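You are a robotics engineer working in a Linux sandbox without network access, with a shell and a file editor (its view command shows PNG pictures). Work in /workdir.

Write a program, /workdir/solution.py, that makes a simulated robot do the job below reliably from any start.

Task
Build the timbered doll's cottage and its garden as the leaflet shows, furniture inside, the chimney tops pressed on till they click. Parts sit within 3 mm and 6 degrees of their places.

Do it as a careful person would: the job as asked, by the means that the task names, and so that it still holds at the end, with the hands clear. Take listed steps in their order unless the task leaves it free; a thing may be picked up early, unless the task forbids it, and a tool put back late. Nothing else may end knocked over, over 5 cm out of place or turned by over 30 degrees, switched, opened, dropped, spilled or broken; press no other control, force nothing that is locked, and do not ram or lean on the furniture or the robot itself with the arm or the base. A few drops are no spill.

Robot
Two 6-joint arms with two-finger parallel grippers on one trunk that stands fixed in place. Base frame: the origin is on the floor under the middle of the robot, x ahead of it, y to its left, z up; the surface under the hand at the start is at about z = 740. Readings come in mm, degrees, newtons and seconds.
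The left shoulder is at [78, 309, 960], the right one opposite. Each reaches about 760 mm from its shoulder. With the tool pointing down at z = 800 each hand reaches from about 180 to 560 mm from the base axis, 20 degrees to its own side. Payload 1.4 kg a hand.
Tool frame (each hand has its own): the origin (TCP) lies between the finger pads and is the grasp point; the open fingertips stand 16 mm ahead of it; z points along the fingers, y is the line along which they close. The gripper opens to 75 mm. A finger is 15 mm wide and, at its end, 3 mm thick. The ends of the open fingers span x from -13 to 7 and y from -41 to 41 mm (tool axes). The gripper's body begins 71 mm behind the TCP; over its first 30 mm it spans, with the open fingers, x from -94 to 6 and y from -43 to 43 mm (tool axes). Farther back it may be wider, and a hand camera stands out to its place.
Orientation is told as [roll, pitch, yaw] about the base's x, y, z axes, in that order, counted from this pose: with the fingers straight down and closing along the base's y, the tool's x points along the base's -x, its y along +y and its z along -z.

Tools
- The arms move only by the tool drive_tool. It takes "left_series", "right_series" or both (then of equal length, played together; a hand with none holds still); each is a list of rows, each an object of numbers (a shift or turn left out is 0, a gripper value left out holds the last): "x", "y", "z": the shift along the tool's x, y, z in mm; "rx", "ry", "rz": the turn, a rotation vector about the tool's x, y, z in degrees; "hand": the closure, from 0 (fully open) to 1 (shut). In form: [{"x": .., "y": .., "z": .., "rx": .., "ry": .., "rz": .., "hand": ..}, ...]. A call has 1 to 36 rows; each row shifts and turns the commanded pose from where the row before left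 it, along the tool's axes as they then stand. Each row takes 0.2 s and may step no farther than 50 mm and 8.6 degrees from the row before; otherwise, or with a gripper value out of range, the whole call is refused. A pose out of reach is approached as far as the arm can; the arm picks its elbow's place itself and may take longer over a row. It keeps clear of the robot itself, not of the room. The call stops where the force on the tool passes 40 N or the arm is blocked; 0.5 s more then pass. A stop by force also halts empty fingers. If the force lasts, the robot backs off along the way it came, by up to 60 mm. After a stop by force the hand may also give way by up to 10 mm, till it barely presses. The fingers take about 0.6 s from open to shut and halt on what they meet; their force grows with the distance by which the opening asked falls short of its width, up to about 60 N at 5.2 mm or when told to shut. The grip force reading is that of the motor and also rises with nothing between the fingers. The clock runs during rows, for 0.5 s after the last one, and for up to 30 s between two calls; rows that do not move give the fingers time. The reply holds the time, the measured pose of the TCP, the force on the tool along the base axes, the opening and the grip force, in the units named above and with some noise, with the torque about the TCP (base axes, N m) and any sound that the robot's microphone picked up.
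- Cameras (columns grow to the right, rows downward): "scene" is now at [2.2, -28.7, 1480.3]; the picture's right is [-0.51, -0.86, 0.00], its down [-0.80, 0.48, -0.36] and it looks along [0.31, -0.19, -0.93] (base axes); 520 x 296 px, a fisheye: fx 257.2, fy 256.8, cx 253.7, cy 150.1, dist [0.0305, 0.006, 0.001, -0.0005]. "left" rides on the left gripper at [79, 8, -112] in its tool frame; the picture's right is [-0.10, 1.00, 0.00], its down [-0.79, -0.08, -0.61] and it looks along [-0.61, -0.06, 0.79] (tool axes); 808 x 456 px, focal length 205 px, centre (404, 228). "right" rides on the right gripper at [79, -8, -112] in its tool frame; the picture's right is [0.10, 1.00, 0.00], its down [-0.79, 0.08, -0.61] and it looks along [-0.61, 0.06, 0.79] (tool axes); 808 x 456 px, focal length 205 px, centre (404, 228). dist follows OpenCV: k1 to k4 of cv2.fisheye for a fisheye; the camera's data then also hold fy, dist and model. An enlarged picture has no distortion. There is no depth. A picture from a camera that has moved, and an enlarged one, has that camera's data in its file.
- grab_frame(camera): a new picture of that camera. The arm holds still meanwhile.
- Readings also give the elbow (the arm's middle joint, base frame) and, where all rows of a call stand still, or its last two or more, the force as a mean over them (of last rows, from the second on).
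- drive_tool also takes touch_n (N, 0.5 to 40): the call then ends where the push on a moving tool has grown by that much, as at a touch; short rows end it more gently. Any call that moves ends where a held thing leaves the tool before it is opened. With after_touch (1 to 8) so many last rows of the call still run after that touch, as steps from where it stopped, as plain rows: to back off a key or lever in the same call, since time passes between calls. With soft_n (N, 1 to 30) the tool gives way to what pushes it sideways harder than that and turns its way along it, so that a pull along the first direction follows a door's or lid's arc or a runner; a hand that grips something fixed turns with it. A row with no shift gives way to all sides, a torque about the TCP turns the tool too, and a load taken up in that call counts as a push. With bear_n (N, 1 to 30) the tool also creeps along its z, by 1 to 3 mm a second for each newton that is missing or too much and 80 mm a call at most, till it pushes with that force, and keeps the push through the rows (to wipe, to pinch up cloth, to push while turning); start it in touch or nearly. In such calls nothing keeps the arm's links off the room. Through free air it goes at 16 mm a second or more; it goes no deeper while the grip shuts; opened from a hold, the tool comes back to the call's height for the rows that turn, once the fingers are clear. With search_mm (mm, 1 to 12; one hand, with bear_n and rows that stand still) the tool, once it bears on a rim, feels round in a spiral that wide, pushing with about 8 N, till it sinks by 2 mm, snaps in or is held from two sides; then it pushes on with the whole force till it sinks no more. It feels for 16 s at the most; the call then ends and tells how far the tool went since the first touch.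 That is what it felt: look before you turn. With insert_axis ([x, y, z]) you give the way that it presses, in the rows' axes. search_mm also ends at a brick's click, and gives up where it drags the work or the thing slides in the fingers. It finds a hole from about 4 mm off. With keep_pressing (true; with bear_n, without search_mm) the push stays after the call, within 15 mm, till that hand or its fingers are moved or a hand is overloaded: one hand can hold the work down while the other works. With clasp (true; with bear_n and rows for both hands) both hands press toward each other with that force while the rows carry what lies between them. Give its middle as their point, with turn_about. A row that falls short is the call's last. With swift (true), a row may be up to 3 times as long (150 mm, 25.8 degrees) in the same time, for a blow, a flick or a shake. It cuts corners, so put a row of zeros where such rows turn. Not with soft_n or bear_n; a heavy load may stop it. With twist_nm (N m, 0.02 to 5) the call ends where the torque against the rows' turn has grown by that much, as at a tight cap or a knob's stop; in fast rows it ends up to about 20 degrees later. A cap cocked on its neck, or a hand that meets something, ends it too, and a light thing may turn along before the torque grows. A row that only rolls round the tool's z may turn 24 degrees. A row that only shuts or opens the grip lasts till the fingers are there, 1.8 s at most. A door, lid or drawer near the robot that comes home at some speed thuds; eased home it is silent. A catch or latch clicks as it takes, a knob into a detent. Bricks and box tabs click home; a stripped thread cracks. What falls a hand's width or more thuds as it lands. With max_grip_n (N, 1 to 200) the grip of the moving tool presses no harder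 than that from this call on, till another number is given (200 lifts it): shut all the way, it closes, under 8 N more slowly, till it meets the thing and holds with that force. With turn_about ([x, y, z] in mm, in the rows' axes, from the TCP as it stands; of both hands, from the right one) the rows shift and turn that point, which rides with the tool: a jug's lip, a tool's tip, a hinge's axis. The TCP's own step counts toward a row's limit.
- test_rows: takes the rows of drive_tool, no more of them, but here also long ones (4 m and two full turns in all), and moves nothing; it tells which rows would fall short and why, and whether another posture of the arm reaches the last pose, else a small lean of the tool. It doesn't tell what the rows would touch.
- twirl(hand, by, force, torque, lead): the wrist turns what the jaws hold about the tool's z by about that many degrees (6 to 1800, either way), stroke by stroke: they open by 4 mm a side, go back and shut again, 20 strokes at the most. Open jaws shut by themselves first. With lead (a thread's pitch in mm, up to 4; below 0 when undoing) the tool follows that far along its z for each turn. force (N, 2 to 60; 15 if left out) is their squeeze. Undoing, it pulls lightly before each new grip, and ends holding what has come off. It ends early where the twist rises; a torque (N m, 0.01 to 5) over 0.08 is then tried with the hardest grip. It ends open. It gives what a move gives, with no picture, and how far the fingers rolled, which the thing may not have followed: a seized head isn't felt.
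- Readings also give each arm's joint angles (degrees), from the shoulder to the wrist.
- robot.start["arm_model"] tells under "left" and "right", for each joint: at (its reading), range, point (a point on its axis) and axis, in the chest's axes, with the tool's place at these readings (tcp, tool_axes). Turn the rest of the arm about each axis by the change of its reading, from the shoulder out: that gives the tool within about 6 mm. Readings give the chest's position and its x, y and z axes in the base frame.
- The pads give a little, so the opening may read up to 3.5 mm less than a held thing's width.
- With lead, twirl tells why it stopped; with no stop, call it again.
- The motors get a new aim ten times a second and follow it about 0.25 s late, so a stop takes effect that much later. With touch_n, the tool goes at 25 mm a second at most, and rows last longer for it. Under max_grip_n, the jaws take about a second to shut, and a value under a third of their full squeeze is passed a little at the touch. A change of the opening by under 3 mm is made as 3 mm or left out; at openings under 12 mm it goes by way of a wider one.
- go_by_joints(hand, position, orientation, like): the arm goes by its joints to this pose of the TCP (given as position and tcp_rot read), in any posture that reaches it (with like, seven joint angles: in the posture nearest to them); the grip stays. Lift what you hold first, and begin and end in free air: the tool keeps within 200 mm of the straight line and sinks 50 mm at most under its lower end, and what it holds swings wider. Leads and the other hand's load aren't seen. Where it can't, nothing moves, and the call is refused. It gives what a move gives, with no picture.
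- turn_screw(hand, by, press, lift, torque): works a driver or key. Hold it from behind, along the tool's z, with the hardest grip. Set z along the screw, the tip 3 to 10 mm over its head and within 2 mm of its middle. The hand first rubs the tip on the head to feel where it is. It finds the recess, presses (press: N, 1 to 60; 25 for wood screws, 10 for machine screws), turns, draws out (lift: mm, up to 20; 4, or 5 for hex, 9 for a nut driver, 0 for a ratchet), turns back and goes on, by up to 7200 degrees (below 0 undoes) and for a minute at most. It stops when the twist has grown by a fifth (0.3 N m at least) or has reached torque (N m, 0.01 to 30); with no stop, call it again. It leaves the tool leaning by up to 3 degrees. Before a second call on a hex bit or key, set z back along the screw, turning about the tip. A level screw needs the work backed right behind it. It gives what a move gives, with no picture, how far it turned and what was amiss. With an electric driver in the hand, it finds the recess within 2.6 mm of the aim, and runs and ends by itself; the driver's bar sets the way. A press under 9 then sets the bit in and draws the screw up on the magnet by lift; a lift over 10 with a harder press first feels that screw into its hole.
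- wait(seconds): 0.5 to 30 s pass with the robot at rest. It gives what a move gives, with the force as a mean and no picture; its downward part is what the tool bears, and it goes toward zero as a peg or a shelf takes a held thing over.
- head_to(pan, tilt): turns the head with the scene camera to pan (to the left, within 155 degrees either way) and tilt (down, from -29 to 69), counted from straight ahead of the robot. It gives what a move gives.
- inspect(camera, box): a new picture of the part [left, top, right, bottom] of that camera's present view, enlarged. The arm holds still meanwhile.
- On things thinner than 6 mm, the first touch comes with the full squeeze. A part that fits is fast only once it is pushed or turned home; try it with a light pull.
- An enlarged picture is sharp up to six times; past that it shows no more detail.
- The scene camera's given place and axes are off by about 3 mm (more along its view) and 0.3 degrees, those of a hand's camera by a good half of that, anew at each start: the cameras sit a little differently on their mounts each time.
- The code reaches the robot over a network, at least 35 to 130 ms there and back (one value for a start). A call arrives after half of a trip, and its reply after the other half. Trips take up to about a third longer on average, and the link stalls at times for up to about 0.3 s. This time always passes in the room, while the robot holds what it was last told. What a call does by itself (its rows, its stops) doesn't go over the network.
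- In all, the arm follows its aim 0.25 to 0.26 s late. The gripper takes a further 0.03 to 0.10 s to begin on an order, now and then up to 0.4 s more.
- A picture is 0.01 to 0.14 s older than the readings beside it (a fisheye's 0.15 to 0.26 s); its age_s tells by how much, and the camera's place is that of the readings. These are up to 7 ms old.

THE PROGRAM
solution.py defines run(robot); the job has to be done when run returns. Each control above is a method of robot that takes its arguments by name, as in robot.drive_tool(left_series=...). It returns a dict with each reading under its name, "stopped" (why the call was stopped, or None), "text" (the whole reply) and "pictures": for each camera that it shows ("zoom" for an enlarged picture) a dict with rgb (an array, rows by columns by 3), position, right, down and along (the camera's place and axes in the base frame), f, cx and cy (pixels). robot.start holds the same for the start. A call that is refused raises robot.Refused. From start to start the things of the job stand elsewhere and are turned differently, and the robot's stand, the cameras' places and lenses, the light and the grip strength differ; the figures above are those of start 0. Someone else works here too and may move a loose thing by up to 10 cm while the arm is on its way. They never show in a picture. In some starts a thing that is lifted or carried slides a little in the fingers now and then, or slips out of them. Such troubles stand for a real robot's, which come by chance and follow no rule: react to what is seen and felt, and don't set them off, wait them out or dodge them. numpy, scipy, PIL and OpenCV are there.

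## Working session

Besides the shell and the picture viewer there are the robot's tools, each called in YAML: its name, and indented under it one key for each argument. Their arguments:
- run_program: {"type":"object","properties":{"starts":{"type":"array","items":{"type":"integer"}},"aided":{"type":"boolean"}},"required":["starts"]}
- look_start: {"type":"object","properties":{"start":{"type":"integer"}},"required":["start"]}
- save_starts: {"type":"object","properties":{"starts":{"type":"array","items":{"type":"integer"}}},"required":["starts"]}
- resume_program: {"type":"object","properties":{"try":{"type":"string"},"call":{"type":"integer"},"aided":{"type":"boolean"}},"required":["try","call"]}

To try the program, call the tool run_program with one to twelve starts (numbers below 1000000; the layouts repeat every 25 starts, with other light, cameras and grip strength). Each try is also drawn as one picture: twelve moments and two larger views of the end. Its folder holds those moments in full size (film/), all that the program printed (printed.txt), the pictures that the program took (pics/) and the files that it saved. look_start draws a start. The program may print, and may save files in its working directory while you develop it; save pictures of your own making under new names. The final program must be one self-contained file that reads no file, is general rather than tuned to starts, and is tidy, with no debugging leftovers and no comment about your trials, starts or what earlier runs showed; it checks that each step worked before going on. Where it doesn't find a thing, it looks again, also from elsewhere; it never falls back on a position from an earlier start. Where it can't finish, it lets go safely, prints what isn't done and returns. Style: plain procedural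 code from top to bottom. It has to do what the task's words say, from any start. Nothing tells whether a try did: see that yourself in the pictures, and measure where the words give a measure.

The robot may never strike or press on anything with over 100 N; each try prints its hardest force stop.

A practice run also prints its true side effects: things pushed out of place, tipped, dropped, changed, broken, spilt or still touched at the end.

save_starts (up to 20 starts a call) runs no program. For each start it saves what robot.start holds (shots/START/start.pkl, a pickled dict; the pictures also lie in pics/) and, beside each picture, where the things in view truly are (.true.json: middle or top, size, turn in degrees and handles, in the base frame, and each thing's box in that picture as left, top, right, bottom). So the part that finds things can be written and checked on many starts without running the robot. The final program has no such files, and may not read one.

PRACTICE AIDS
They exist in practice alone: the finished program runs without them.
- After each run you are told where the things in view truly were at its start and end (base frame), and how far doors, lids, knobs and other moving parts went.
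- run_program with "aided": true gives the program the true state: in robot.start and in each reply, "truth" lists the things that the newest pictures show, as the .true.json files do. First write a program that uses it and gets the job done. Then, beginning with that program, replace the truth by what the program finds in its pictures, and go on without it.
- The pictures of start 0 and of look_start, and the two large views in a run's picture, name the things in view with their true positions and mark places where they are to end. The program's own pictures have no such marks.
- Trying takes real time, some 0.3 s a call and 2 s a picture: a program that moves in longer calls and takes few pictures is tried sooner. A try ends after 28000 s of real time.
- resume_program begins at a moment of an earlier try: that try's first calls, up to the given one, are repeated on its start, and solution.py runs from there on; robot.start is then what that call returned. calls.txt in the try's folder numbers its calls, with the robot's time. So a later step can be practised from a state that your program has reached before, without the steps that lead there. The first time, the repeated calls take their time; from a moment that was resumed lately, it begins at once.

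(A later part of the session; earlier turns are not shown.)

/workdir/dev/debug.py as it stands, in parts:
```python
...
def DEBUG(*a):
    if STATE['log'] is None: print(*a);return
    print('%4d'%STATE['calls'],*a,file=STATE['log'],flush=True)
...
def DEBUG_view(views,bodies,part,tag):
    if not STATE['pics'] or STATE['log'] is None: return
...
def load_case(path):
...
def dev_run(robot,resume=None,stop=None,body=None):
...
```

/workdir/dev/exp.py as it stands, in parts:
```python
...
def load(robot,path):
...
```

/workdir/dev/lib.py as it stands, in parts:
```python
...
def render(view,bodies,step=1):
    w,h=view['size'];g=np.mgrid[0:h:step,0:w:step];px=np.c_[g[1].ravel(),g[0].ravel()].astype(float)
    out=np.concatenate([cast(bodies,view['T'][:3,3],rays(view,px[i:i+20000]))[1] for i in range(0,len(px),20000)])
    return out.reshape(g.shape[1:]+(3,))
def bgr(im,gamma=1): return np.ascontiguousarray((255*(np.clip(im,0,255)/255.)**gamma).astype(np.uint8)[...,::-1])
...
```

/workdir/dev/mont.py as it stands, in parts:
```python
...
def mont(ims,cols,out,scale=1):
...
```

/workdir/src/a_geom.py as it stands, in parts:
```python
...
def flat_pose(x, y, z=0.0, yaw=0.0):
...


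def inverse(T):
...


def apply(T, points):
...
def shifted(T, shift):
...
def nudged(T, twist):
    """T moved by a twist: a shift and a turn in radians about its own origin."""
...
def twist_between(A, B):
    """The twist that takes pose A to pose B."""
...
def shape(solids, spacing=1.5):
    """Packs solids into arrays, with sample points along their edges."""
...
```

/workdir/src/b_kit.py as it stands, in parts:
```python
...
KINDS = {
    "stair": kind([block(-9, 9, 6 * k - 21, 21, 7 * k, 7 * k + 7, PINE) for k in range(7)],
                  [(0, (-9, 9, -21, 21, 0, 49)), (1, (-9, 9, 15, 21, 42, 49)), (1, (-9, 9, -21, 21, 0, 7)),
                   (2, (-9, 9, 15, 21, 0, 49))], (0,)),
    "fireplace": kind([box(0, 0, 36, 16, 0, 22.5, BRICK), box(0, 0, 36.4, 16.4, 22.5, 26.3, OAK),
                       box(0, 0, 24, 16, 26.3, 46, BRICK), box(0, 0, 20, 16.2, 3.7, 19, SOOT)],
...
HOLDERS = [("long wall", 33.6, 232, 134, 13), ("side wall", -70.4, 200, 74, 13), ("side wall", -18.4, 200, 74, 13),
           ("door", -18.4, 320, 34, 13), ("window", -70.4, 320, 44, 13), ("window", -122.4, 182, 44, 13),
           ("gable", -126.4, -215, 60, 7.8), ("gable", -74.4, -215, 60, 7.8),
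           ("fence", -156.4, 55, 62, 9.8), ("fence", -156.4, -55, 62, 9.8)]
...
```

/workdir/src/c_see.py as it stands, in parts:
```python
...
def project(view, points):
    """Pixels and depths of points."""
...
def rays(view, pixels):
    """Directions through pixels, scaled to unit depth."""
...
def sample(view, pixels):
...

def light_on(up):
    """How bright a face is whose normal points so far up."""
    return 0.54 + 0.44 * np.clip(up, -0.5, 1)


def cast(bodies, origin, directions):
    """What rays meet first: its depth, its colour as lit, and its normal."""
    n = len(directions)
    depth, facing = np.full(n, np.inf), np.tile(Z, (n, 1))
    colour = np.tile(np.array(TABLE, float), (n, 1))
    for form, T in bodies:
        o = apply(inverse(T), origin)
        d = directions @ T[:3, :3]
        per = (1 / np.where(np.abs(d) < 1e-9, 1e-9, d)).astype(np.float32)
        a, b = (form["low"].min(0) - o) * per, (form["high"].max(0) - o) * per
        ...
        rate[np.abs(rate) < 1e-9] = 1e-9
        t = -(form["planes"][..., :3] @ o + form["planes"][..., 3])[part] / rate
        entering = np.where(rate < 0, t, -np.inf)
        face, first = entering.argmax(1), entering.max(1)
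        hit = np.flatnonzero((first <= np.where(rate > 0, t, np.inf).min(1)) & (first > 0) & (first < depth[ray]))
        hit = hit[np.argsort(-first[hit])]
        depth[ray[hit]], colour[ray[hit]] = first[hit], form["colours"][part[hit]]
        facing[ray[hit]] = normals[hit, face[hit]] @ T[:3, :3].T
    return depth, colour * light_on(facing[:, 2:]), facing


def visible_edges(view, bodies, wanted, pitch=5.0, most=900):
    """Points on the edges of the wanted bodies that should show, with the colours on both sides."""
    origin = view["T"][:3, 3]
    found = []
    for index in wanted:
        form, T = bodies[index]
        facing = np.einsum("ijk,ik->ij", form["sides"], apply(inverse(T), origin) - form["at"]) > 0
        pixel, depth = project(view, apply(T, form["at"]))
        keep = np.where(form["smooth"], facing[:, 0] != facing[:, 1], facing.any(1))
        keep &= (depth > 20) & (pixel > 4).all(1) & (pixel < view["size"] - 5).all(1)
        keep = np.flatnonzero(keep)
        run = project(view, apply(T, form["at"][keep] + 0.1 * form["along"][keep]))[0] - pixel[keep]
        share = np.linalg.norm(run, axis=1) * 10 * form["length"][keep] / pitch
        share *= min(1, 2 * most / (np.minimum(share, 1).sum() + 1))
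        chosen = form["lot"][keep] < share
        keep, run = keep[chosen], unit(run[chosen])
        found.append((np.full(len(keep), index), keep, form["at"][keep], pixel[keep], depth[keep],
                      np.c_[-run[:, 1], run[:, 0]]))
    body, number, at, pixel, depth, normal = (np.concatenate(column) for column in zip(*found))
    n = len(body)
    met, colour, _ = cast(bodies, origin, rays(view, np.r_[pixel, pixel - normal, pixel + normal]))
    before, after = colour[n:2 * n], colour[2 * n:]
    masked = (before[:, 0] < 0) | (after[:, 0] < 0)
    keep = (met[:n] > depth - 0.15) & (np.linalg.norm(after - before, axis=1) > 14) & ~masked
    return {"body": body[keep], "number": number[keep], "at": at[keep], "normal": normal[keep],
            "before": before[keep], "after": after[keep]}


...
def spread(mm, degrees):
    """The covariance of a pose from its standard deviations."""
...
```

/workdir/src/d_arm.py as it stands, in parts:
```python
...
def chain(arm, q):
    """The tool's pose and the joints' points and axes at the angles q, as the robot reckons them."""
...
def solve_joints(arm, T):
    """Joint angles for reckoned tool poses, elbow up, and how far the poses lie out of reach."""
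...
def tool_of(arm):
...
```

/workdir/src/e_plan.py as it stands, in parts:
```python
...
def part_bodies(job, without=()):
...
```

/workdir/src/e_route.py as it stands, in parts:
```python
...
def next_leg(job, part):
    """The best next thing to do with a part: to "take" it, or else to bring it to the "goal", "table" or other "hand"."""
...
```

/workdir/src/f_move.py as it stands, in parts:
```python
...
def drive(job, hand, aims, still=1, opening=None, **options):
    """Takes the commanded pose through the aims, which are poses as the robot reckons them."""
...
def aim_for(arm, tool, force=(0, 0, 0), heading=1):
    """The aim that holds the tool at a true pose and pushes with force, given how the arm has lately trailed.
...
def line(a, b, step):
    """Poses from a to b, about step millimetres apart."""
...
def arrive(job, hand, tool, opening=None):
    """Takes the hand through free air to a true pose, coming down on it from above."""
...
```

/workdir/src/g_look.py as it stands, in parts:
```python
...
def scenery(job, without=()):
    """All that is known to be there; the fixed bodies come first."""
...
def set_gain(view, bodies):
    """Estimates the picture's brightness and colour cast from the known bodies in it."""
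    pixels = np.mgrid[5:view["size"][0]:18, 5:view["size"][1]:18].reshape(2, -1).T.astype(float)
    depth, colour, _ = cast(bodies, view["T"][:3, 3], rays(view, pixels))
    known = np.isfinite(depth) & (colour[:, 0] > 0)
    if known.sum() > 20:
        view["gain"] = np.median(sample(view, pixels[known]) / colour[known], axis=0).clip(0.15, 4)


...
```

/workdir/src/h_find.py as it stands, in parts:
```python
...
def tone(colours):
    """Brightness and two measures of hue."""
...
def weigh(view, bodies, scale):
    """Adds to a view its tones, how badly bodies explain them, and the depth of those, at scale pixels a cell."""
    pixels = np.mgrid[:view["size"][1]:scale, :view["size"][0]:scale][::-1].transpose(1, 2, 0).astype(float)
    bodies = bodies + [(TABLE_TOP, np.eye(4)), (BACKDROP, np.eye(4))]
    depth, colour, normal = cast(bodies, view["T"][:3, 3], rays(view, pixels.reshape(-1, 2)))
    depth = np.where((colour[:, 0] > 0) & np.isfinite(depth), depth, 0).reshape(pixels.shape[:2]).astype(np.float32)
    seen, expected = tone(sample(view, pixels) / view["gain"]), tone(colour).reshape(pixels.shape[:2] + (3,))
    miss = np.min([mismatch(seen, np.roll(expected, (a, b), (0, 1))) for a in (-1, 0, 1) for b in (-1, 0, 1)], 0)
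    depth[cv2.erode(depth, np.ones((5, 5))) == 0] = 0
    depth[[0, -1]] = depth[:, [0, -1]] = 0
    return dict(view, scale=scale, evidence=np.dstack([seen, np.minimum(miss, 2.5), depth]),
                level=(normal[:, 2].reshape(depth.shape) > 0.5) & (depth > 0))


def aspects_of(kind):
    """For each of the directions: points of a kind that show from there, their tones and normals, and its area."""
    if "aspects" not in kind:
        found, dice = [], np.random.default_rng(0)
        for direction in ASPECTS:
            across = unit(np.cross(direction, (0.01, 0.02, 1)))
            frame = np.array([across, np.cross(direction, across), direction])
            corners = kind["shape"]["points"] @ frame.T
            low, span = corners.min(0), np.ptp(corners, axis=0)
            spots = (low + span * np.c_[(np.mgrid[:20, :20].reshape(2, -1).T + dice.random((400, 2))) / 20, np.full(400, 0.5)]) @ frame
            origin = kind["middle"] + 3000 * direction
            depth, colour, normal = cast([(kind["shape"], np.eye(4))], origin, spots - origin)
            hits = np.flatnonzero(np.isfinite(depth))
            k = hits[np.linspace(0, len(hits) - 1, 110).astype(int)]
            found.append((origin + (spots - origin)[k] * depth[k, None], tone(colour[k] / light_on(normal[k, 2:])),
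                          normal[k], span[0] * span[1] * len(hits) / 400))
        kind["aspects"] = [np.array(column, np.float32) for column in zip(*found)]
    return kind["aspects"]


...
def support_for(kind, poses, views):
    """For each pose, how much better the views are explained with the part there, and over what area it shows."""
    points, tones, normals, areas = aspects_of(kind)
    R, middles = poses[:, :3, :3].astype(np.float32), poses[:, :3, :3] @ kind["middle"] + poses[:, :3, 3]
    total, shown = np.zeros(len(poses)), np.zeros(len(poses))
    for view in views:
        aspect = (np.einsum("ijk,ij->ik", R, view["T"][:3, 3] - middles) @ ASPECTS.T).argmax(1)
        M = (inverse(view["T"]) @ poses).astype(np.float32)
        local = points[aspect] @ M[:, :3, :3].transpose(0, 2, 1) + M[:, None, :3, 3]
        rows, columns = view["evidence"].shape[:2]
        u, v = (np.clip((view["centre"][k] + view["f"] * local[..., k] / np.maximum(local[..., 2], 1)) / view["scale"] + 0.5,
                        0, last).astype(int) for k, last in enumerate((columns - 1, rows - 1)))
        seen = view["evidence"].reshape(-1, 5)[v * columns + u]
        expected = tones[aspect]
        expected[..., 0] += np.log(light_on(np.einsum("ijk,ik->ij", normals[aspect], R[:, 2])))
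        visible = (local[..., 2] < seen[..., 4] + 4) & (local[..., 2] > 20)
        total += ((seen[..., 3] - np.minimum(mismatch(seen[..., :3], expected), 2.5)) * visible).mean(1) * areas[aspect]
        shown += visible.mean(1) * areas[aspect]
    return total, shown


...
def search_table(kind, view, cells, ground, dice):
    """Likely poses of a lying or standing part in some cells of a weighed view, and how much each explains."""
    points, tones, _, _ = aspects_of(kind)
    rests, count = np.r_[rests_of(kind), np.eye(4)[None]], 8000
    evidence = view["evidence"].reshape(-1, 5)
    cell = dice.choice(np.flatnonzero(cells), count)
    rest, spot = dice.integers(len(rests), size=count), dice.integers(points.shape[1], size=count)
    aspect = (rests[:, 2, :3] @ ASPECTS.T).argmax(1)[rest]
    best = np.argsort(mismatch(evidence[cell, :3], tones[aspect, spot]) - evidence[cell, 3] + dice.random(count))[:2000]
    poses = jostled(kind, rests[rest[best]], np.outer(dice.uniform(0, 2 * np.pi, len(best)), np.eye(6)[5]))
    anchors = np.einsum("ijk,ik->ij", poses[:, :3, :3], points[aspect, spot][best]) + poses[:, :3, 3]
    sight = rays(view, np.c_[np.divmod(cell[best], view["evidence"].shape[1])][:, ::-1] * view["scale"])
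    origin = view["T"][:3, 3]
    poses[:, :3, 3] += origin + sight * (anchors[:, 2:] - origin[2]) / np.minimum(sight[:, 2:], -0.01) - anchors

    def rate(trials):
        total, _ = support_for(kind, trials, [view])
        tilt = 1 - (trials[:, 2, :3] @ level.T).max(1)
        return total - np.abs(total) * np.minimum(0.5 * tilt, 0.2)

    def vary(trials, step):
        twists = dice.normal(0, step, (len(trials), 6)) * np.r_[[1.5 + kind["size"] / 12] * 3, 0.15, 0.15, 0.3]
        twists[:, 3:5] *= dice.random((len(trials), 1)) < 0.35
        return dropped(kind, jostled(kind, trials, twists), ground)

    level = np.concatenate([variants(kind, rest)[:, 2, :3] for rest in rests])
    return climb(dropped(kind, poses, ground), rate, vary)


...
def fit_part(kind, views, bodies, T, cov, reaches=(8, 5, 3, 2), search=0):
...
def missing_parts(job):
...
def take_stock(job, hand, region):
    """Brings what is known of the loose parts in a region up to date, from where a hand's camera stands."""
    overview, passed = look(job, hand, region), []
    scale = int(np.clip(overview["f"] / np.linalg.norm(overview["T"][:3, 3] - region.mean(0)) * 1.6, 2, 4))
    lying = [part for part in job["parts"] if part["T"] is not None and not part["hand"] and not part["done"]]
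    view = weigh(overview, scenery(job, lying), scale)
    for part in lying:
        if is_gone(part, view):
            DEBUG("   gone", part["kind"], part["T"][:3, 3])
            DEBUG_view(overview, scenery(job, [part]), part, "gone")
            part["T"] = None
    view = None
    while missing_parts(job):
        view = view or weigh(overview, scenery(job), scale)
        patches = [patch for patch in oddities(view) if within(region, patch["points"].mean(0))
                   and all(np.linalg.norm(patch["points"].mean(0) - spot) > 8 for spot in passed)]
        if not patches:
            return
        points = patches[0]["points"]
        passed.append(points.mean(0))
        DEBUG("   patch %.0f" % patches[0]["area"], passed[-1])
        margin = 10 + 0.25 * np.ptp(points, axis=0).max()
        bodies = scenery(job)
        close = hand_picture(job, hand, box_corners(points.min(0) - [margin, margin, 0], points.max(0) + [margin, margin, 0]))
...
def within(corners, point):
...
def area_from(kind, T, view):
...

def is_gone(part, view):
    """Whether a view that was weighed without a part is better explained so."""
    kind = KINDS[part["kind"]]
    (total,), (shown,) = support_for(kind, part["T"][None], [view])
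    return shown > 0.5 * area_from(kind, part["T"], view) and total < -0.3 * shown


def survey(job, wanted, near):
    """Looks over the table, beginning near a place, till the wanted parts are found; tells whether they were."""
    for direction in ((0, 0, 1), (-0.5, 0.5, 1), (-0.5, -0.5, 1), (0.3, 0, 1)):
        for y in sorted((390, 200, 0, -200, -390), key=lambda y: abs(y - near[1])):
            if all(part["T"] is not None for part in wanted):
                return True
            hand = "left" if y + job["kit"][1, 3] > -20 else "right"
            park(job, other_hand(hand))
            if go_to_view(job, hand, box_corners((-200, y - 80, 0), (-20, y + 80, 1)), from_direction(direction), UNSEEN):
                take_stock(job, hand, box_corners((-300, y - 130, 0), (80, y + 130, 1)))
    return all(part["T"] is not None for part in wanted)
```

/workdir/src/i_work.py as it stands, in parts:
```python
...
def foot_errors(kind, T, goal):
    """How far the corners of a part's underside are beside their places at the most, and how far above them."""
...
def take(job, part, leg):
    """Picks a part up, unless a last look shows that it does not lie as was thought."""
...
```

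```bash
cd /workdir && cat runs/028_start5/log.txt | cut -c1-140 | head -230
```

```text
  89 resumed /workdir/runs/024_start5/job89.pkl
  89 SAVED surveyed clock 187 real 0 cpu 1
  89 stair take left w18.0 tilt 20 lean 0 total 0.9 at [ 19. 356.  -0.] then goal tilt 20 lean 0 cost 0.2 sunk 4
  92    gone gable [-126.4 -215.     0. ]
  93    last look 0.99 [-0.05  0.42  0.3 ] [-0.15 -0.2  -0.19]
  95    close_on [ 2.98 -0.84  2.04] [ 0.   -0.52  0.01]
  96    close_on [ 3.09 -0.35  2.19] [-0.27 -0.55  0.03]
  97    close_on [ 1.4  -0.33  0.21] [-0.19 -0.09 -0.01]
  98    grip 17.3 18 51.6
  99 stair goal  tilt 20 lean 0 cost 0.1 sunk 4
  99 SAVED held clock 210 real 13 cpu 7
 107    held 0.53 ['0.85', '0.80'] [ 0.12  1.14 -0.26] [ 0.41  0.03 -0.05] sd [0.18 0.19 0.23]
 108    hover 1.00 -3.06
 109    hover 1.54 -1.23
 110    hover 1.19 -1.63
 111    hover 2.42 3.46
 112    hover 1.22 2.17
 113    hover 1.42 0.54
 115    held 0.72 ['0.80', '0.80'] [ 0.06 -0.57  0.23] [-0.28 -0.25 -0.16] sd [0.17 0.2  0.23]
 115    aligned 1.23 0.87
 116    hover 1.19 -1.34
 117    hover 1.61 -4.21
 118    hover 1.20 -2.41
 119    hover 1.99 4.34
 120    hover 0.69 1.37
 122    held 0.72 ['0.78', '0.78'] [0.17 0.01 0.26] [-0.03  0.01 -0.01] sd [0.18 0.2  0.23]
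 122    aligned 0.85 1.64
 123    lowered to 4 errors 0.92 -0.94 [-3.9  2.6  4.3]
 125    held 0.41 ['0.77', '0.80'] [ 0.21 -0.34  0.83] [ 0.03 -0.02  0.09] sd [0.32 0.24 0.3 ]
 125    entered 0.55 -0.11
 130    placed 0.56 off 0.43 angle 0.19 [ 0.04  0.43 -0.04]
 131 SAVED stair clock 267 real 54 cpu 14
 131 fireplace take left w16.0 tilt 30 lean 0 total 1.0 at [-20. 272.  -0.] then goal tilt 30 lean 0 cost 0.3 sunk 4
 135    last look 0.71 [ 0.49  0.44 -0.05] [1.16 0.62 1.15]
 137    close_on [ 3.78 -1.97  1.74] [-0.42 -0.53 -0.29]
 138    close_on [ 1.05 -0.99  0.22] [-0.18  0.16 -0.29]
 139    grip 15.4 16.0 52.7
 140 fireplace goal  tilt 30 lean 0 cost 0.3 sunk 4
 140 SAVED held clock 286 real 65 cpu 17
 149    held 0.63 ['0.79', '0.77'] [-0.35  0.08  0.36] [-0.27 -0.64  0.71] sd [0.18 0.17 0.17]
 150    hover 1.91 -1.61
 151    hover 1.12 0.07
 152    hover 0.69 0.06
 154    held 0.48 ['0.76', '0.73'] [-0.3  -0.21  0.05] [ 0.46 -0.19 -0.2 ] sd [0.18 0.22 0.18]
 154    aligned 0.34 0.23
 155    lowered to 4 errors 0.45 -0.47 [ 3.  -4.3  5.8]
 157    held 0.50 ['0.72', '0.68'] [ 0.23 -0.42  0.81] [ 0.09 -0.39 -0.58] sd [0.2  0.3  0.19]
 157    entered 0.92 0.47
 162    placed 0.56 off 0.21 angle 1.11 [ 0.21  0.03 -0.02]
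 163 SAVED fireplace clock 330 real 100 cpu 23
 163 long wall take left w4.0 tilt 30 lean 0 total 2.4 at [ 34. 232.   0.] then goal tilt 30 lean 0 cost 0.5 sunk 58
 166    gone side wall [-70.4 200.    0. ]
 166    gone window [-122.4  182.     0. ]
 166    gone fence [-156.4  -55.     0. ]
 166    patch 89 [ 38.91 217.35  13.  ]
 167        gable 43 -86 q -1.60 shown 0.03 found 0.14 [  0.91 231.59  57.6 ] [-0. -0.  1.]
 167        window 37 14 q 0.46 shown 0.02 found 0.36 [ 22.8  174.18  74.39] [ 0.96 -0.17 -0.24]
 167        gable 35 4 q 0.13 shown 0.02 found 0.19 [ 51.36 216.18  62.13] [ 0.1  -0.16  0.98]
 167    patch 78 [ 39.45 267.55  11.27]
 168        gable 3 -6 q -0.37 shown 0.01 found 0.18 [ 28.09 254.02  68.35] [ 0.98  0.22 -0.  ]
 168        gable 3 -6 q -0.43 shown 0.01 found 0.23 [ 14.64 258.14  59.51] [ 1.    0.01 -0.  ]
 169    last look 0.53 [ 0.02 -0.09  0.03] [ 0.02  0.07 -0.01]
 171    close_on [-0.95 -1.2   0.65] [ 0.26 -0.04 -0.3 ]
 172    close_on [ 0.03 -0.54 -0.77] [0.24 0.02 0.11]
 173    grip 2.9 4.0 52.1
 174 long wall goal  tilt 30 lean 0 cost 0.5 sunk 58
 174 SAVED held clock 350 real 113 cpu 27
 181    held 0.79 ['0.80', '0.88'] [-0.06  1.09 -1.88] [ 0.07 -0.04  0.  ] sd [0.16 0.15 0.18]
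 182    hover 1.58 2.62
 183    hover 1.50 -0.94
 184    hover 1.15 1.21
 185    hover 0.91 1.54
 186    hover 0.21 -0.33
 188    held 0.79 ['0.81', '0.89'] [-0.16 -0.24  0.34] [-0.01  0.06  0.  ] sd [0.17 0.15 0.18]
 188    aligned 0.18 -0.00
 189    lowered to 8 errors 0.93 -8.04 [ 1.7 -2.2  0.2]
 191    held 0.78 ['0.77', '0.90'] [ 0.4  -0.19 -0.58] [ 0.03 -0.19 -0.09] sd [0.17 0.15 0.19]
 191    entered 0.62 -8.59
 192    lowered to 58 errors 0.64 -1.37 [ 2.2 -1.   4.9]
 197    placed 0.77 off 0.27 angle 0.16 [-0.24  0.1  -0.05]
 198 SAVED long wall clock 392 real 147 cpu 32
 201    patch 145 [-48.69 -67.33  13.5 ]
 202        fence 3 0 q 0.00 shown 0.00 found 0.20 [-30.65 -58.08  98.67] [-0.03 -0.12 -0.99]
 202    patch 108 [ -44.8  -124.16   10.12]
 206    gone door [-20.48 322.07   2.17]
 206    patch 979 [-61.96 191.6    7.51]
 207        side wall 895 320 q 0.31 shown 1.00 found 0.60 [-70.84 201.87  12.9 ] [-0.04 -0.03  1.  ]
 207        gable 884 680 q 1.26 shown 1.00 found 0.93 [-62.07 194.74  15.08] [ 0.19 -0.06  0.98]
 207        fence 778 709 q 0.87 shown 1.00 found 0.37 [-67.45 198.08  44.08] [ 0.08 -0.08 -0.99]
 207    found gable [-62.07 194.74  15.08] [ 0.19 -0.06  0.98] 0
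 207    patch 231 [-122.56  178.49    0.48]
 208        fence 270 227 q 0.51 shown 1.00 found 0.72 [-122.5   175.62   42.  ] [-0. -0. -1.]
 208        fence 253 222 q 0.59 shown 1.00 found 0.42 [-122.43  174.22   11.17] [ 0.01 -0.15  0.99]
 208        door 248 124 q 0.38 shown 0.98 found 0.98 [-122.24  181.52    0.55] [ 0.  -0.1  1. ]
 208    found fence [-122.5   175.62   42.  ] [-0. -0. -1.] -180
 208    patch 113 [-66.08 206.81  13.  ]
 209        window 153 34 q 0.71 shown 0.20 found 0.17 [-68.5  166.55  38.45] [0.09 0.06 0.99]
 209    patch 90 [-66.31 165.58  13.  ]
 213    patch 173 [-125.06 -218.27    1.95]
 214        window 300 264 q 0.63 shown 1.00 found 0.53 [-126.56 -211.25    5.69] [0.01 0.01 1.  ]
 214        door 282 231 q 1.09 shown 0.78 found 0.41 [-127.59 -165.77   31.74] [ 0.    0.99 -0.14]
 214        door 273 271 q 1.01 shown 1.00 found 0.46 [-126.33 -243.46   17.08] [0.01 1.   0.  ]
 214    found window [-126.56 -211.25    5.69] [0.01 0.01 1.  ] 0
 217    patch 102 [-13.16 326.98  12.44]
 218    patch 95 [-70.4  331.91  57.6 ]
 222    patch 190 [-156.9  -283.34   -0.  ]
 225    gone gable [-62.07 194.74  15.08]
 225    patch 78 [-151.68  -42.88    9.8 ]
 229    patch 343 [  5.09 322.2    3.46]
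 230        door 946 569 q 1.07 shown 0.41 found 0.79 [-19.13 320.21  13.64] [ 0.01 -0.    1.  ]
 230        door 851 747 q 1.05 shown 0.55 found 0.80 [-18.45 320.08  13.01] [-0. -0.  1.]
 230    patch 256 [-88.58 146.88   0.  ]
 231        door 74 -17 q -0.04 shown 0.45 found 0.29 [-106.16  135.47   17.17] [-0.12  0.99  0.09]
 231    patch 198 [-284.63  305.5    -9.  ]
 232        door 29 21 q 0.43 shown 0.03 found 0.22 [-310.28  311.79  148.1 ] [ 1. -0.  0.]
 232    patch 131 [-20.85 137.84   0.  ]
 233        gable 173 147 q 0.88 shown 0.14 found 0.14 [-38.43 238.46  -0.  ] [0. 0. 1.]
 233    patch 71 [-200.68  187.19   28.1 ]
 237    gone window [-126.56 -211.25    5.69]
 240    patch 396 [  6.94 295.43   2.79]
 241        door 1139 1125 q 0.95 shown 0.85 found 0.96 [-18.19 319.82   0.02] [ 0. -0.  1.]
 241    found door [-18.19 319.82   0.02] [ 0. -0.  1.] -0
 246    gone fence [-122.5   175.62   42.  ]
 246    patch 385 [-151.36  -50.56    9.8 ]
 247        gable 597 341 q 0.49 shown 1.00 found 0.13 [-153.18  -49.34   12.19] [0.37 0.05 0.93]
 247        fence 586 419 q 0.83 shown 1.00 found 0.27 [-164.73  -55.87   38.17] [ 0.42 -0.07 -0.91]
 247        window 527 -284 q -0.55 shown 1.00 found 0.18 [-154.41  -63.05    9.66] [0.32 0.05 0.94]
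 247    patch 78 [ -98.6  -126.32    3.29]
 248        fence 1 0 q 0.00 shown 0.00 found 0.33 [ -37.3  -125.39   17.6 ] [-0.  0.  1.]
 251    patch 248 [-108.87  196.48    5.2 ]
 252        fence 227 193 q 0.19 shown 1.00 found 0.19 [-120.7   185.82   16.56] [-0.09 -0.21  0.97]
 252        fence 190 157 q 0.17 shown 1.00 found 0.17 [-118.28  189.8    48.04] [-0.1   0.27 -0.96]
 255    gone door [-18.19 319.82   0.02]
 255    gone window [-70.4 320.    0. ]
 255    patch 568 [-117.37 -214.89    5.36]
 256        gable 505 368 q 0.41 shown 1.00 found 0.62 [-130.03 -220.07    7.77] [ 0.01 -0.01  1.  ]
 256    patch 155 [-167.   -283.26   -0.  ]
 260    patch 611 [ 13.39 321.67   2.33]
 261        door 888 492 q 0.38 shown 1.00 found 0.22 [ 15.36 323.77  14.26] [1.   0.06 0.05]
 261        door 868 208 q 0.14 shown 1.00 found 0.23 [-30.31 319.65  13.  ] [-0.  0.  1.]
 261        door 843 938 q 0.74 shown 0.81 found 0.97 [-18.14 319.98   0.04] [ 0. -0.  1.]
 261    found door [-18.14 319.98   0.04] [ 0. -0.  1.] -180
 261    patch 384 [-40.33 322.31   0.  ]
 262        fence 541 465 q 0.37 shown 0.99 found 0.13 [-62.76 322.04  10.92] [-0.24 -0.36  0.9 ]
 262        fence 469 281 q 0.36 shown 1.00 found 0.13 [-66.83 327.75  16.03] [ 0.15 -0.67  0.73]
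 262        fence 452 375 q 0.41 shown 1.32 found 0.15 [-55.56 319.31  44.16] [ 0.11  0.62 -0.77]
 265    patch 1499 [  21.39 -317.96    0.  ]
 266        side wall 28 -19 q -0.76 shown 0.01 found 0.88 [  15.41 -318.67   83.22] [ 1. -0.  0.]
 266        side wall 26 -72 q -1.57 shown 0.02 found 0.26 [ -27.99 -286.26   83.21] [ 1. -0.  0.]
 266        window 24 -39 q -0.94 shown 0.03 found 0.31 [  30.51 -328.4    83.21] [ 1.   -0.    0.01]
 266    patch 194 [-163.74 -280.3     0.  ]
 267    patch 75 [-165.32 -347.51   -0.  ]
 270    patch 253 [-163.16  -42.67    8.25]
 271        fence 1 0 q 0.02 shown 0.04 found 0.25 [-207.58  -78.39   10.98] [0.29 0.33 0.9 ]
 271    patch 110 [ -9.49 -50.04  20.95]
 272        fence 18 16 q 0.48 shown 0.12 found 0.16 [-22.19 -81.05  18.31] [0.11 0.05 0.99]
 272    patch 104 [ 10.89 -52.81  15.49]
 273        fence 1 1 q 0.14 shown 0.02 found 0.00 [-13.8  -88.23  66.72] [-0.07  0.03  1.  ]
 273        fence 1 1 q 0.12 shown 0.02 found 0.46 [-22.18 -82.72  17.61] [-0.2  -0.16  0.97]
 276    patch 511 [-65.7  191.11  12.29]
 277    patch 359 [-127.49  172.58   11.75]
 278        fence 290 238 q 0.64 shown 1.00 found 0.43 [-127.71  170.04   15.63] [0.12 0.11 0.99]
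 278        window 269 267 q 0.64 shown 1.00 found 0.79 [-127.62  178.67   15.35] [-0.12 -0.13  0.98]
 278        fence 268 215 q 0.43 shown 1.00 found 0.65 [-124.29  180.04   43.46] [ 0.12  0.05 -0.99]
 278    found window [-127.62  178.67   15.35] [-0.12 -0.13  0.98] 0
 278    patch 159 [-120.57  182.49   70.51]
 282    patch 229 [-131.24 -213.48    7.75]
 283        gable 555 166 q 0.29 shown 1.00 found 0.69 [-124.91 -216.33    9.56] [-0.    0.03  1.  ]
 283    patch 72 [-151.3  -285.85    0.  ]
 287    patch 99 [-66.   321.45  13.  ]
 291    patch 214 [-157.07 -282.71    0.  ]
 292    patch 117 [-166.11 -349.88   -0.  ]
 294 END cpu 90 real 285
```

```bash
cd /workdir && cat > dev/t.py <<'E'
from lib import *
ims=[]
for f in sorted(glob.glob('/workdir/runs/028_start5/dbg/*gone*.pkl'))[:8]:
    c=load_case(f);v=c['views'][0];K=KINDS[c['kind']];B=c['bodies']+[(K['shape'],c['T'])]
    ctr=project(v,apply(c['T'],K['centre']))[0];r=int(K['size']*v['f']/project(v,apply(c['T'],K['centre']))[1]*.8)
    crop=lambda im:cv2.resize(cv2.getRectSubPix(im,(2*r,2*r),tuple(map(float,ctr))),(190,190),interpolation=cv2.INTER_CUBIC)
    ims+=[np.vstack([crop(bgr(v['image']/v['gain'])),crop(bgr(render(v,B)))])]
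    w=weigh(v,c['bodies'],2);t,s=support_for(K,c['T'][None],[w]);T,_,found=fit_part(K,[v],c['bodies'],c['T'],spread(1,1),(3,2))
    print(os.path.basename(f),v['gain'],'%.2f'%v['found'],t/s,s/area_from(K,c['T'],v),found,r)
mont(ims,8,'/workdir/v/a.png')
E
python3 dev/t.py
```

```text
0092_gable_gone.pkl [1.22 1.24 1.24] 0.81 [-0.34] [0.82] 0.78125 33
0166_fence_gone.pkl [1.17 1.17 1.17] 0.77 [-0.31] [0.63] 0.4482758620689655 21
0166_sidewall_gone.pkl [1.17 1.17 1.17] 0.77 [-0.36] [0.85] 0.8092105263157895 53
0166_window_gone.pkl [1.17 1.17 1.17] 0.77 [-0.41] [0.86] 0.6862745098039216 38
0206_door_gone.pkl [1.18 1.2  1.21] 0.84 [-0.43] [0.74] 0.6197183098591549 64
0225_gable_gone.pkl [1.07 1.05 1.07] 0.89 [-0.43] [0.99] 0.04291845493562232 129
0237_window_gone.pkl [1.04 1.02 1.03] 0.89 [-0.67] [1.] 0.14583333333333334 61
0246_fence_gone.pkl [1.05 1.03 1.04] 0.83 [-0.66] [0.65] 0.13846153846153847 66
```

View /workdir/v/a.png

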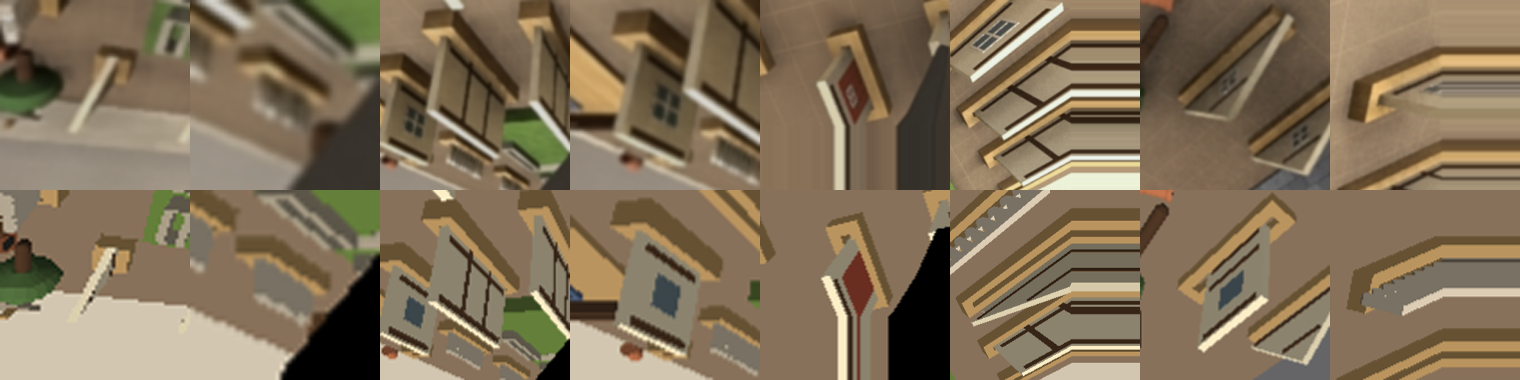

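```bash
cd /workdir && cat > dev/t.py <<'E'
from lib import *
acc={}
C=dict(pine=PINE,plaster=PLASTER,oak=OAK,mat=MAT,grass=GRASS,white=WHITE,stone=STONE,beam=BEAM,red=RED,glass=GLASS,earth=EARTH,brick=BRICK)
def add(v,B,s):
        px=np.mgrid[5:808:3,5:456:3].reshape(2,-1).T.astype(float)
        d,c,n=cast(B,v['T'][:3,3],rays(v,px))
        alb=c/light_on(n[:,2:]);seen=sample(v,px)/v['gain']
        same=np.ones(len(px),bool)
        for o in((2,2),(-2,2),(2,-2),(-2,-2)): same&=np.abs(cast(B,v['T'][:3,3],rays(v,px+o))[1]-c).max(1)<1
        for nm,col in C.items():
            for k,m in (('side',np.abs(n[:,2])<.1),('top',n[:,2]>.95)):
                m=m&(np.abs(alb-col).max(1)<1)&np.isfinite(d)&same
                if m.sum()>12: acc.setdefault((nm,k),{}).setdefault(s,[]).append(np.median(seen[m],0))
for s in (1,2,8,11,13,16):
    V=pickle.load(open('/workdir/runs/021_start%d/V.pkl'%s,'rb'));job=pickle.load(open(f'/workdir/runs/021_start{s}/job.pkl','rb'))
    for v in V[::2]:
        v['image']=v['image'].astype(np.float32);add(v,FIXED+part_bodies(job)+v['arms'],s)
for f in sorted(glob.glob('/workdir/runs/028_start5/dbg/0[01]*held.pkl'))[::2]+sorted(glob.glob('/workdir/runs/028_start5/dbg/0[01]*take.pkl')):
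    c=load_case(f)
    for v in c['views']: add(v,c['bodies']+[(KINDS[c['kind']]['shape'],c['T'])],5)
for (nm,k),d in sorted(acc.items()):
    M=np.array([np.median(x,0) for x in d.values()]);t=tone(M)
    print('%8s %4s'%(nm,k),C[nm],np.median(M,0).round(),'ratio',np.median(M,0)/C[nm],'n',len(M),'tone sd',t.std(0))
E
python3 dev/t.py
```

```text
    beam side (101, 70, 43) [53. 37. 24.] ratio [0.53 0.53 0.56] n 6 tone sd [0.04 0.03 0.01]
   brick side (183, 105, 75) [83. 48. 34.] ratio [0.45 0.45 0.45] n 1 tone sd [0. 0. 0.]
   brick  top (183, 105, 75) [138.  77.  57.] ratio [0.75 0.74 0.75] n 1 tone sd [0. 0. 0.]
   earth side (113, 92, 68) [62. 51. 36.] ratio [0.55 0.56 0.53] n 3 tone sd [0.03 0.01 0.02]
   earth  top (113, 92, 68) [117.  93.  70.] ratio [1.03 1.01 1.03] n 1 tone sd [0. 0. 0.]
   glass side (110, 130, 140) [130. 116. 101.] ratio [1.18 0.89 0.72] n 4 tone sd [0.21 0.19 0.05]
   grass side (103, 130, 60) [39. 47. 19.] ratio [0.38 0.36 0.31] n 7 tone sd [0.07 0.01 0.04]
   grass  top (103, 130, 60) [105. 131.  62.] ratio [1.02 1.01 1.03] n 7 tone sd [0.03 0.02 0.03]
     mat side (139, 116, 92) [139. 109.  70.] ratio [1.   0.94 0.76] n 1 tone sd [0. 0. 0.]
     mat  top (139, 116, 92) [139. 116.  92.] ratio [1. 1. 1.] n 7 tone sd [0.01 0.01 0.  ]
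     oak side (86, 60, 40) [48. 33. 21.] ratio [0.55 0.56 0.53] n 7 tone sd [0.02 0.03 0.02]
     oak  top (86, 60, 40) [95. 67. 44.] ratio [1.11 1.11 1.1 ] n 7 tone sd [0.05 0.03 0.02]
    pine side (190, 152, 96) [87. 65. 39.] ratio [0.46 0.43 0.41] n 7 tone sd [0.12 0.03 0.03]
    pine  top (190, 152, 96) [176. 141.  94.] ratio [0.92 0.93 0.98] n 7 tone sd [0.01 0.02 0.01]
 plaster side (258, 244, 205) [146. 130. 105.] ratio [0.57 0.53 0.51] n 7 tone sd [0.04 0.01 0.01]
 plaster  top (258, 244, 205) [220. 209. 196.] ratio [0.85 0.86 0.96] n 7 tone sd [0.06 0.06 0.03]
     red side (197, 87, 63) [95. 46. 32.] ratio [0.48 0.53 0.51] n 6 tone sd [0.07 0.08 0.12]
   stone side (172, 161, 137) [63. 54. 42.] ratio [0.36 0.34 0.31] n 1 tone sd [0. 0. 0.]
   stone  top (172, 161, 137) [167. 157. 135.] ratio [0.97 0.97 0.98] n 7 tone sd [0.02 0.02 0.01]
   white side (225, 210, 184) [106.  92.  65.] ratio [0.47 0.44 0.35] n 3 tone sd [0.02 0.06 0.02]
```

```bash
cd /workdir && awk '$1>=100 && $1<=124' runs/028_start5/moves.txt | cut -c1-170; python3 - <<'E'
p='src/c_see.py';s=open(p).read()
a=s.index('def light_on');b=s.index('def cast')
s=s[:a]+'''def lit(colour, up):
    """How a colour looks on a face whose normal points so far up: sides are dim and warm, highlights subdued."""
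    colour = colour * (1 - np.float32([0.45, 0.48, 0.52]) * (1 - np.clip(up, -0.5, 1)))
    return np.minimum(colour, 0.35 * colour + 128)


'''+s[b:]
s=s.replace('"""What rays meet first: its depth, its colour as lit, and its normal."""','"""What rays meet first: its depth, its colour and its normal."""')
s=s.replace("return depth, colour * light_on(facing[:, 2:]), facing","return depth, colour, facing")
s=s.replace('''    met, colour, _ = cast(bodies, origin, rays(view, np.r_[pixel, pixel - normal, pixel + normal]))
    before, after = colour[n:2 * n], colour[2 * n:]''','''    met, colour, facing = cast(bodies, origin, rays(view, np.r_[pixel, pixel - normal, pixel + normal]))
    _, before, after = lit(colour, facing[:, 2:]).reshape(3, n, 3)''')
open(p,'w').write(s)
p='src/g_look.py';s=open(p).read()
s=s.replace('''    depth, colour, _ = cast(bodies, view["T"][:3, 3], rays(view, pixels))
    known''','''    depth, colour, normal = cast(bodies, view["T"][:3, 3], rays(view, pixels))
    known''').replace('''sample(view, pixels[known]) / colour[known]''','''sample(view, pixels[known]) / lit(colour, normal[:, 2:])[known]''')
open(p,'w').write(s)
p='src/h_find.py';s=open(p).read()
s=s.replace('''tone(colour).reshape(pixels.shape[:2] + (3,))''','''tone(lit(colour, normal[:, 2:])).reshape(pixels.shape[:2] + (3,))''')
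s=s.replace('''depth[k, None], tone(colour[k] / light_on(normal[k, 2:])),
                          normal[k], span''','''depth[k, None], colour[k], normal[k],
                          span''').replace("their tones and normals, and its area","their colours and normals, and its area")
s=s.replace("points, tones, normals, areas = aspects_of(kind)","points, colours, normals, areas = aspects_of(kind)")
s=s.replace('''        expected = tones[aspect]
        expected[..., 0] += np.log(light_on(np.einsum("ijk,ik->ij", normals[aspect], R[:, 2])))
''','''        expected = tone(lit(colours[aspect], normals[aspect] @ R[:, 2, :, None]))
''')
s=s.replace("points, tones, _, _ = aspects_of(kind)","points, colours, _, _ = aspects_of(kind)").replace("tones[aspect, spot])","tone(lit(colours[aspect, spot], 1)))")
a=s.index('    lying = [part for');b=s.index('    view = None\n    while missing_parts')
s=s[:a]+'''    lying = [part for part in job["parts"] if part["T"] is not None and not part["hand"] and not part["done"]]
    view = weigh(overview, scenery(job, lying), scale)
    for part in lying:
        if within(region, part["T"][:3, 3]) and is_gone(job, part, view):
            DEBUG("   gone", part["kind"], part["T"][:3, 3])
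            DEBUG_view(overview, scenery(job, [part]), part, "gone")
            part["T"] = None
    for name, x, y, _, _ in HOLDERS:
        part, T = next((part for part in missing_parts(job) if part["kind"] == name), None), flat_pose(x, y)
        if part and within(region, T[:3, 3]) and all(gap(T, there)[0] > 10 for _, there in part_bodies(job)):
            part["T"] = T if edges_found(KINDS[name], overview, scenery(job), T) > 0.55 else None
'''+s[b:]
a=s.index('def is_gone');b=s.index('def survey')
s=s[:a]+'''def edges_found(kind, view, bodies, T):
    return fit_part(kind, [view], bodies, T, spread(1, 1), (3, 2))[2]


def is_gone(job, part, view):
    """Whether a view that was weighed without a part is better explained so, and lacks the part's edges."""
    kind, T = KINDS[part["kind"]], part["T"]
    (total,), (shown,) = support_for(kind, T[None], [view])
    pixels = shown * (view["f"] / project(view, T[:3, 3])[1]) ** 2
    return (shown > 0.6 * area_from(kind, T, view) and pixels > 200 and total < -0.3 * shown
            and edges_found(kind, view, scenery(job, [part]), T) < 0.3)


'''+s[b:]
open(p,'w').write(s)
p='src/b_kit.py';s=open(p).read()
s=s.replace("(190, 152, 96)","(178, 142, 92)").replace("(258, 244, 205)","(262, 248, 214)").replace("(86, 60, 40)","(91, 64, 43)").replace("(101, 70, 43)","(98, 71, 48)").replace("(197, 87, 63)","(180, 87, 65)")
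open(p,'w').write(s)
p='dev/lib.py';s=open(p).read()
s=s.replace("[cast(bodies,view['T'][:3,3],rays(view,px[i:i+20000]))[1] for","[(lambda r:lit(r[1],r[2][:,2:]))(cast(bodies,view['T'][:3,3],rays(view,px[i:i+20000]))) for")
open(p,'w').write(s)
E
grep -n "light_on" src/*.py
cat > dev/x1.py <<'E'
from lib import *
import lib
def body(job):
    hand='left';arm=job['arms'][hand];robot=job['robot'];part=arm['held'];dice=np.random.default_rng(1)
    leg=next_leg(job,part)
    b2=np.array([0,1.,-2,1.,0,0])
    S={'now':(18,0,0*b2,.6,4.6),'hold':(18,2,0*b2,.6,4.6),'hold25':(25,2,0*b2,.6,4.6),'hold25z':(25,2,0*b2,.25,4.6),'b2':(25,2,b2,.25,4.6),'b2fast':(25,2,b2,.25,8),'b2slow':(20,2,b2,.25,2.5)}
    for nm0,base in(('far',shifted(leg['tool'],18*Z)),):
      arrive(job,hand,base)
      for nm,(rise,hold,back,zg,step) in S.items():
        E=[]
        for rep in range(2):
          goal=nudged(base,dice.normal(0,1,6)*[1,1,1,.005,.005,.005]);foot=inverse(goal)@(goal@part['in hand'])
          for it in range(7):
            top=shifted(goal,rise*Z);up=line(tool_of(arm),top,10);down=line(top,goal,step)
            aims=[aim_for(arm,T,heading=-1) for T in up+[top]*hold]+[aim_for(arm,T) for T in down]
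            w=[1]*(len(up)+hold)+[np.clip(1-2*(k+1)/len(down),0,1) for k in range(len(down))]
            drive(job,hand,[chain(arm,solve_joints(arm,A)[0]+back*x)[0] for A,x in zip(aims,w)])
            e=twist_between(tool_of(arm),goal);arm['bias']+=e*[.6,.6,zg,.6,.6,.6];E.append((it,*e[:3],*np.degrees(e[3:]),foot_errors(KINDS['stair'],tool_of(arm)@foot,goal@foot)[0]))
        E=np.array(E);k=E[:,0]>=1
        DEBUG(nm0,nm,'rms',np.sqrt((E[k,1:7]**2).mean(0)),'foot',E[:,7])
E
cat > solution.py <<'E'
import sys; sys.path.insert(0,'/workdir/dev')
from lib import *
from x1 import body
def run(robot): dev_run(robot,resume=[('024',100)],body=body)
E
```

```text
100 218.4 left 47 [-31.48  56.38 229.5 ] q [ 39.54  35.99  58.01  66.5   68.94 -50.12] lag [  52.1   -23.29 -134.58] F [-4.3  2.6 -1.9] w 17.3
101 221.2 left 47 [15.66 30.22 98.01] q [ 39.33  55.84  52.38  55.3   72.1  -48.89] lag [ 4.17  2.45 -3.03] F [-5.1  3.4 -0.3] w 17.3
102 223.3 left 7 [14.61 32.99 70.2 ] q [ 39.15  59.89  50.7   55.62  72.22 -48.6 ] lag [-1.68  4.71 -7.97] F [-0.8 -0.1  2. ] w 17.3
103 230.2 right 22 [-74.29 -30.46 187.82] q [ 30.21  -9.88 132.11  12.7   95.3   46.2 ] lag [-0.35  0.65  0.1 ] F [ 0.8 -0.2  0.8] w 74.9
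108 234.2 left 7 [15.24 37.65 57.35] q [ 38.8   59.95  53.41  52.99  72.29 -48.6 ] lag [-2.29  3.9  -4.89] F [-0.4  0.3  0.6] w 17.3
109 236.4 left 8 [14.64 38.12 59.18] q [ 38.88  59.51  53.82  52.91  72.4  -48.3 ] lag [-1.52  3.38 -4.89] F [ 0.5 -1.2  0.4] w 17.3
110 238.5 left 7 [14.97 37.92 58.82] q [ 38.79  59.44  54.06  52.59  72.31 -48.38] lag [-2.02  2.47 -3.76] F [ 0.2 -0.5  1.6] w 17.3
111 240.7 left 8 [16.97 36.65 63.79] q [ 38.76  59.3   53.3   53.1   72.31 -48.38] lag [-3.74  2.77 -7.4 ] F [ 0.1 -0.1  0.8] w 17.3
112 242.7 left 7 [15.93 37.14 62.63] q [ 38.87  59.48  53.19  53.39  72.3  -48.32] lag [-3.36  3.01 -8.19] F [-0.5 -0.2  1.6] w 17.3
113 244.8 left 7 [16.02 37.48 61.  ] q [ 38.83  59.56  53.38  53.1   72.28 -48.39] lag [-4.28  2.69 -8.05] F [ 1.4 -0.7  0.8] w 17.3
116 247.8 left 7 [15.09 38.18 59.  ] q [ 38.87  60.24  52.52  54.01  72.3  -48.39] lag [-3.5   2.01 -6.19] F [ 0.7 -0.4  0.7] w 17.3
117 249.8 left 7 [14.51 38.47 56.13] q [ 38.87  60.2   53.2   53.31  72.21 -48.39] lag [-3.14  1.4  -2.81] F [-2.2  1.9  1.1] w 17.3
118 252.1 left 8 [14.48 38.09 57.96] q [ 38.9   59.98  53.19  53.4   72.2  -48.4 ] lag [-2.82  1.   -2.13] F [ 1.3 -0.8 -0.2] w 17.3
119 254.3 left 8 [16.48 36.24 64.54] q [ 38.89  59.72  52.32  54.01  72.12 -48.31] lag [-4.2   2.07 -6.98] F [ 0.6 -0.4  1.6] w 17.3
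120 256.3 left 7 [15.63 37.13 61.66] q [ 38.83  59.72  52.88  53.57  72.11 -48.38] lag [-4.74  1.63 -6.88] F [ 1.  -2.1  1.7] w 17.3
123 259.2 left 6 [14.71 37.93 51.42] q [ 38.95  60.28  54.18  51.99  72.2  -48.4 ] lag [ -8.69   6.72 -17.64] F [-3.9  2.6  4.3] w 17.3
```

resume_program:
  try: "024_start5"
  call: 100

```text
start 5: the program ran to its end; ended at 499 s after 101 calls; force stops 0; side effects: cottage stairs is still touched; picture: runs/029_start5/film.png
truly, at the start (base frame, mm): long wall panel middle [478.0, 152.0, 778.0], turned -90.0 degrees; red door panel middle [426.0, 240.0, 778.0], turned -90.0 degrees; side wall panel middle [374.0, 120.0, 778.0], turned -90.0 degrees; window panel middle [374.0, 240.0, 778.0], turned -90.0 degrees; side wall panel middle [426.0, 120.0, 778.0], turned -90.0 degrees; window panel middle [322.0, 102.0, 778.0], turned -90.0 degrees; brick fireplace middle [425.0, 192.0, 772.0], turned -99.0 degrees; stair flight middle [463.0, 276.0, 773.0], turned -37.0 degrees; loft floor middle [233.0, 110.0, 763.0], turned 76.0 degrees; gable panel middle [318.0, -295.0, 774.0], turned -90.0 degrees; gable panel middle [370.0, -295.0, 774.0], turned -90.0 degrees; attic cot middle [387.0, -447.0, 757.0], turned 106.0 degrees; slate roof middle [450.0, -330.0, 788.0], turned -90.0 degrees; chimney stack middle [271.0, -416.0, 764.0], turned -54.0 degrees; picket fence middle [288.0, -25.0, 763.0], turned -90.0 degrees; picket fence middle [288.0, -135.0, 763.0], turned -90.0 degrees
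truly, at the end (base frame, mm): long wall panel middle [478.0, 152.0, 778.0], turned -90.0 degrees; red door panel middle [426.0, 240.0, 778.0], turned -90.0 degrees; side wall panel middle [374.0, 120.0, 778.0], turned -90.0 degrees; window panel middle [374.0, 240.0, 778.0], turned -90.0 degrees; side wall panel middle [426.0, 120.0, 778.0], turned -90.0 degrees; window panel middle [322.0, 102.0, 778.0], turned -90.0 degrees; brick fireplace middle [425.0, 192.0, 772.0], turned -99.0 degrees; stair flight middle [459.0, -54.0, 808.0], turned -90.0 degrees; loft floor middle [233.0, 110.0, 763.0], turned 76.0 degrees; gable panel middle [318.0, -295.0, 774.0], turned -90.0 degrees; gable panel middle [370.0, -295.0, 774.0], turned -90.0 degrees; attic cot middle [387.0, -447.0, 757.0], turned 106.0 degrees; slate roof middle [450.0, -330.0, 788.0], turned -90.0 degrees; chimney stack middle [271.0, -416.0, 764.0], turned -54.0 degrees; picket fence middle [288.0, -25.0, 763.0], turned -90.0 degrees; picket fence middle [288.0, -135.0, 763.0], turned -90.0 degrees
```

```bash
cd /workdir && cat runs/029_start5/log.txt | cut -c1-200
```

```text
 100 resumed /workdir/runs/024_start5/job100.pkl
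 117 far now rms [0.97 0.75 1.77 0.17 0.19 0.12] foot [3.03 1.01 2.   3.17 1.11 0.88 0.86 1.37 1.06 1.72 0.51 0.44 0.77 0.62]
 131 far hold rms [0.99 0.95 1.72 0.14 0.15 0.07] foot [0.88 1.2  0.61 0.45 1.05 0.39 0.59 1.54 2.02 1.79 2.04 2.72 1.89 1.  ]
 145 far hold25 rms [1.28 0.99 1.42 0.11 0.11 0.12] foot [1.71 2.58 2.15 0.76 0.46 0.15 0.33 3.57 2.61 2.36 0.94 0.79 0.72 2.96]
 159 far hold25z rms [1.52 1.08 2.39 0.2  0.23 0.08] foot [3.34 3.77 1.6  0.83 1.03 0.41 1.52 1.72 3.28 3.1  2.26 1.28 1.4  0.4 ]
 173 far b2 rms [0.76 1.03 3.05 0.19 0.14 0.09] foot [1.32 2.19 0.81 1.35 1.56 0.93 1.19 1.84 1.34 2.36 1.61 0.9  0.94 0.65]
 187 far b2fast rms [1.17 0.82 2.53 0.18 0.23 0.06] foot [1.58 2.47 1.09 1.3  1.82 0.37 0.7  1.21 0.38 3.09 0.33 2.22 1.28 1.22]
 201 far b2slow rms [0.69 0.99 3.29 0.2  0.2  0.11] foot [1.95 3.09 0.93 0.72 1.81 0.26 1.64 1.33 1.26 0.83 0.51 1.91 0.73 0.33]
 201 END cpu 4 real 165
```

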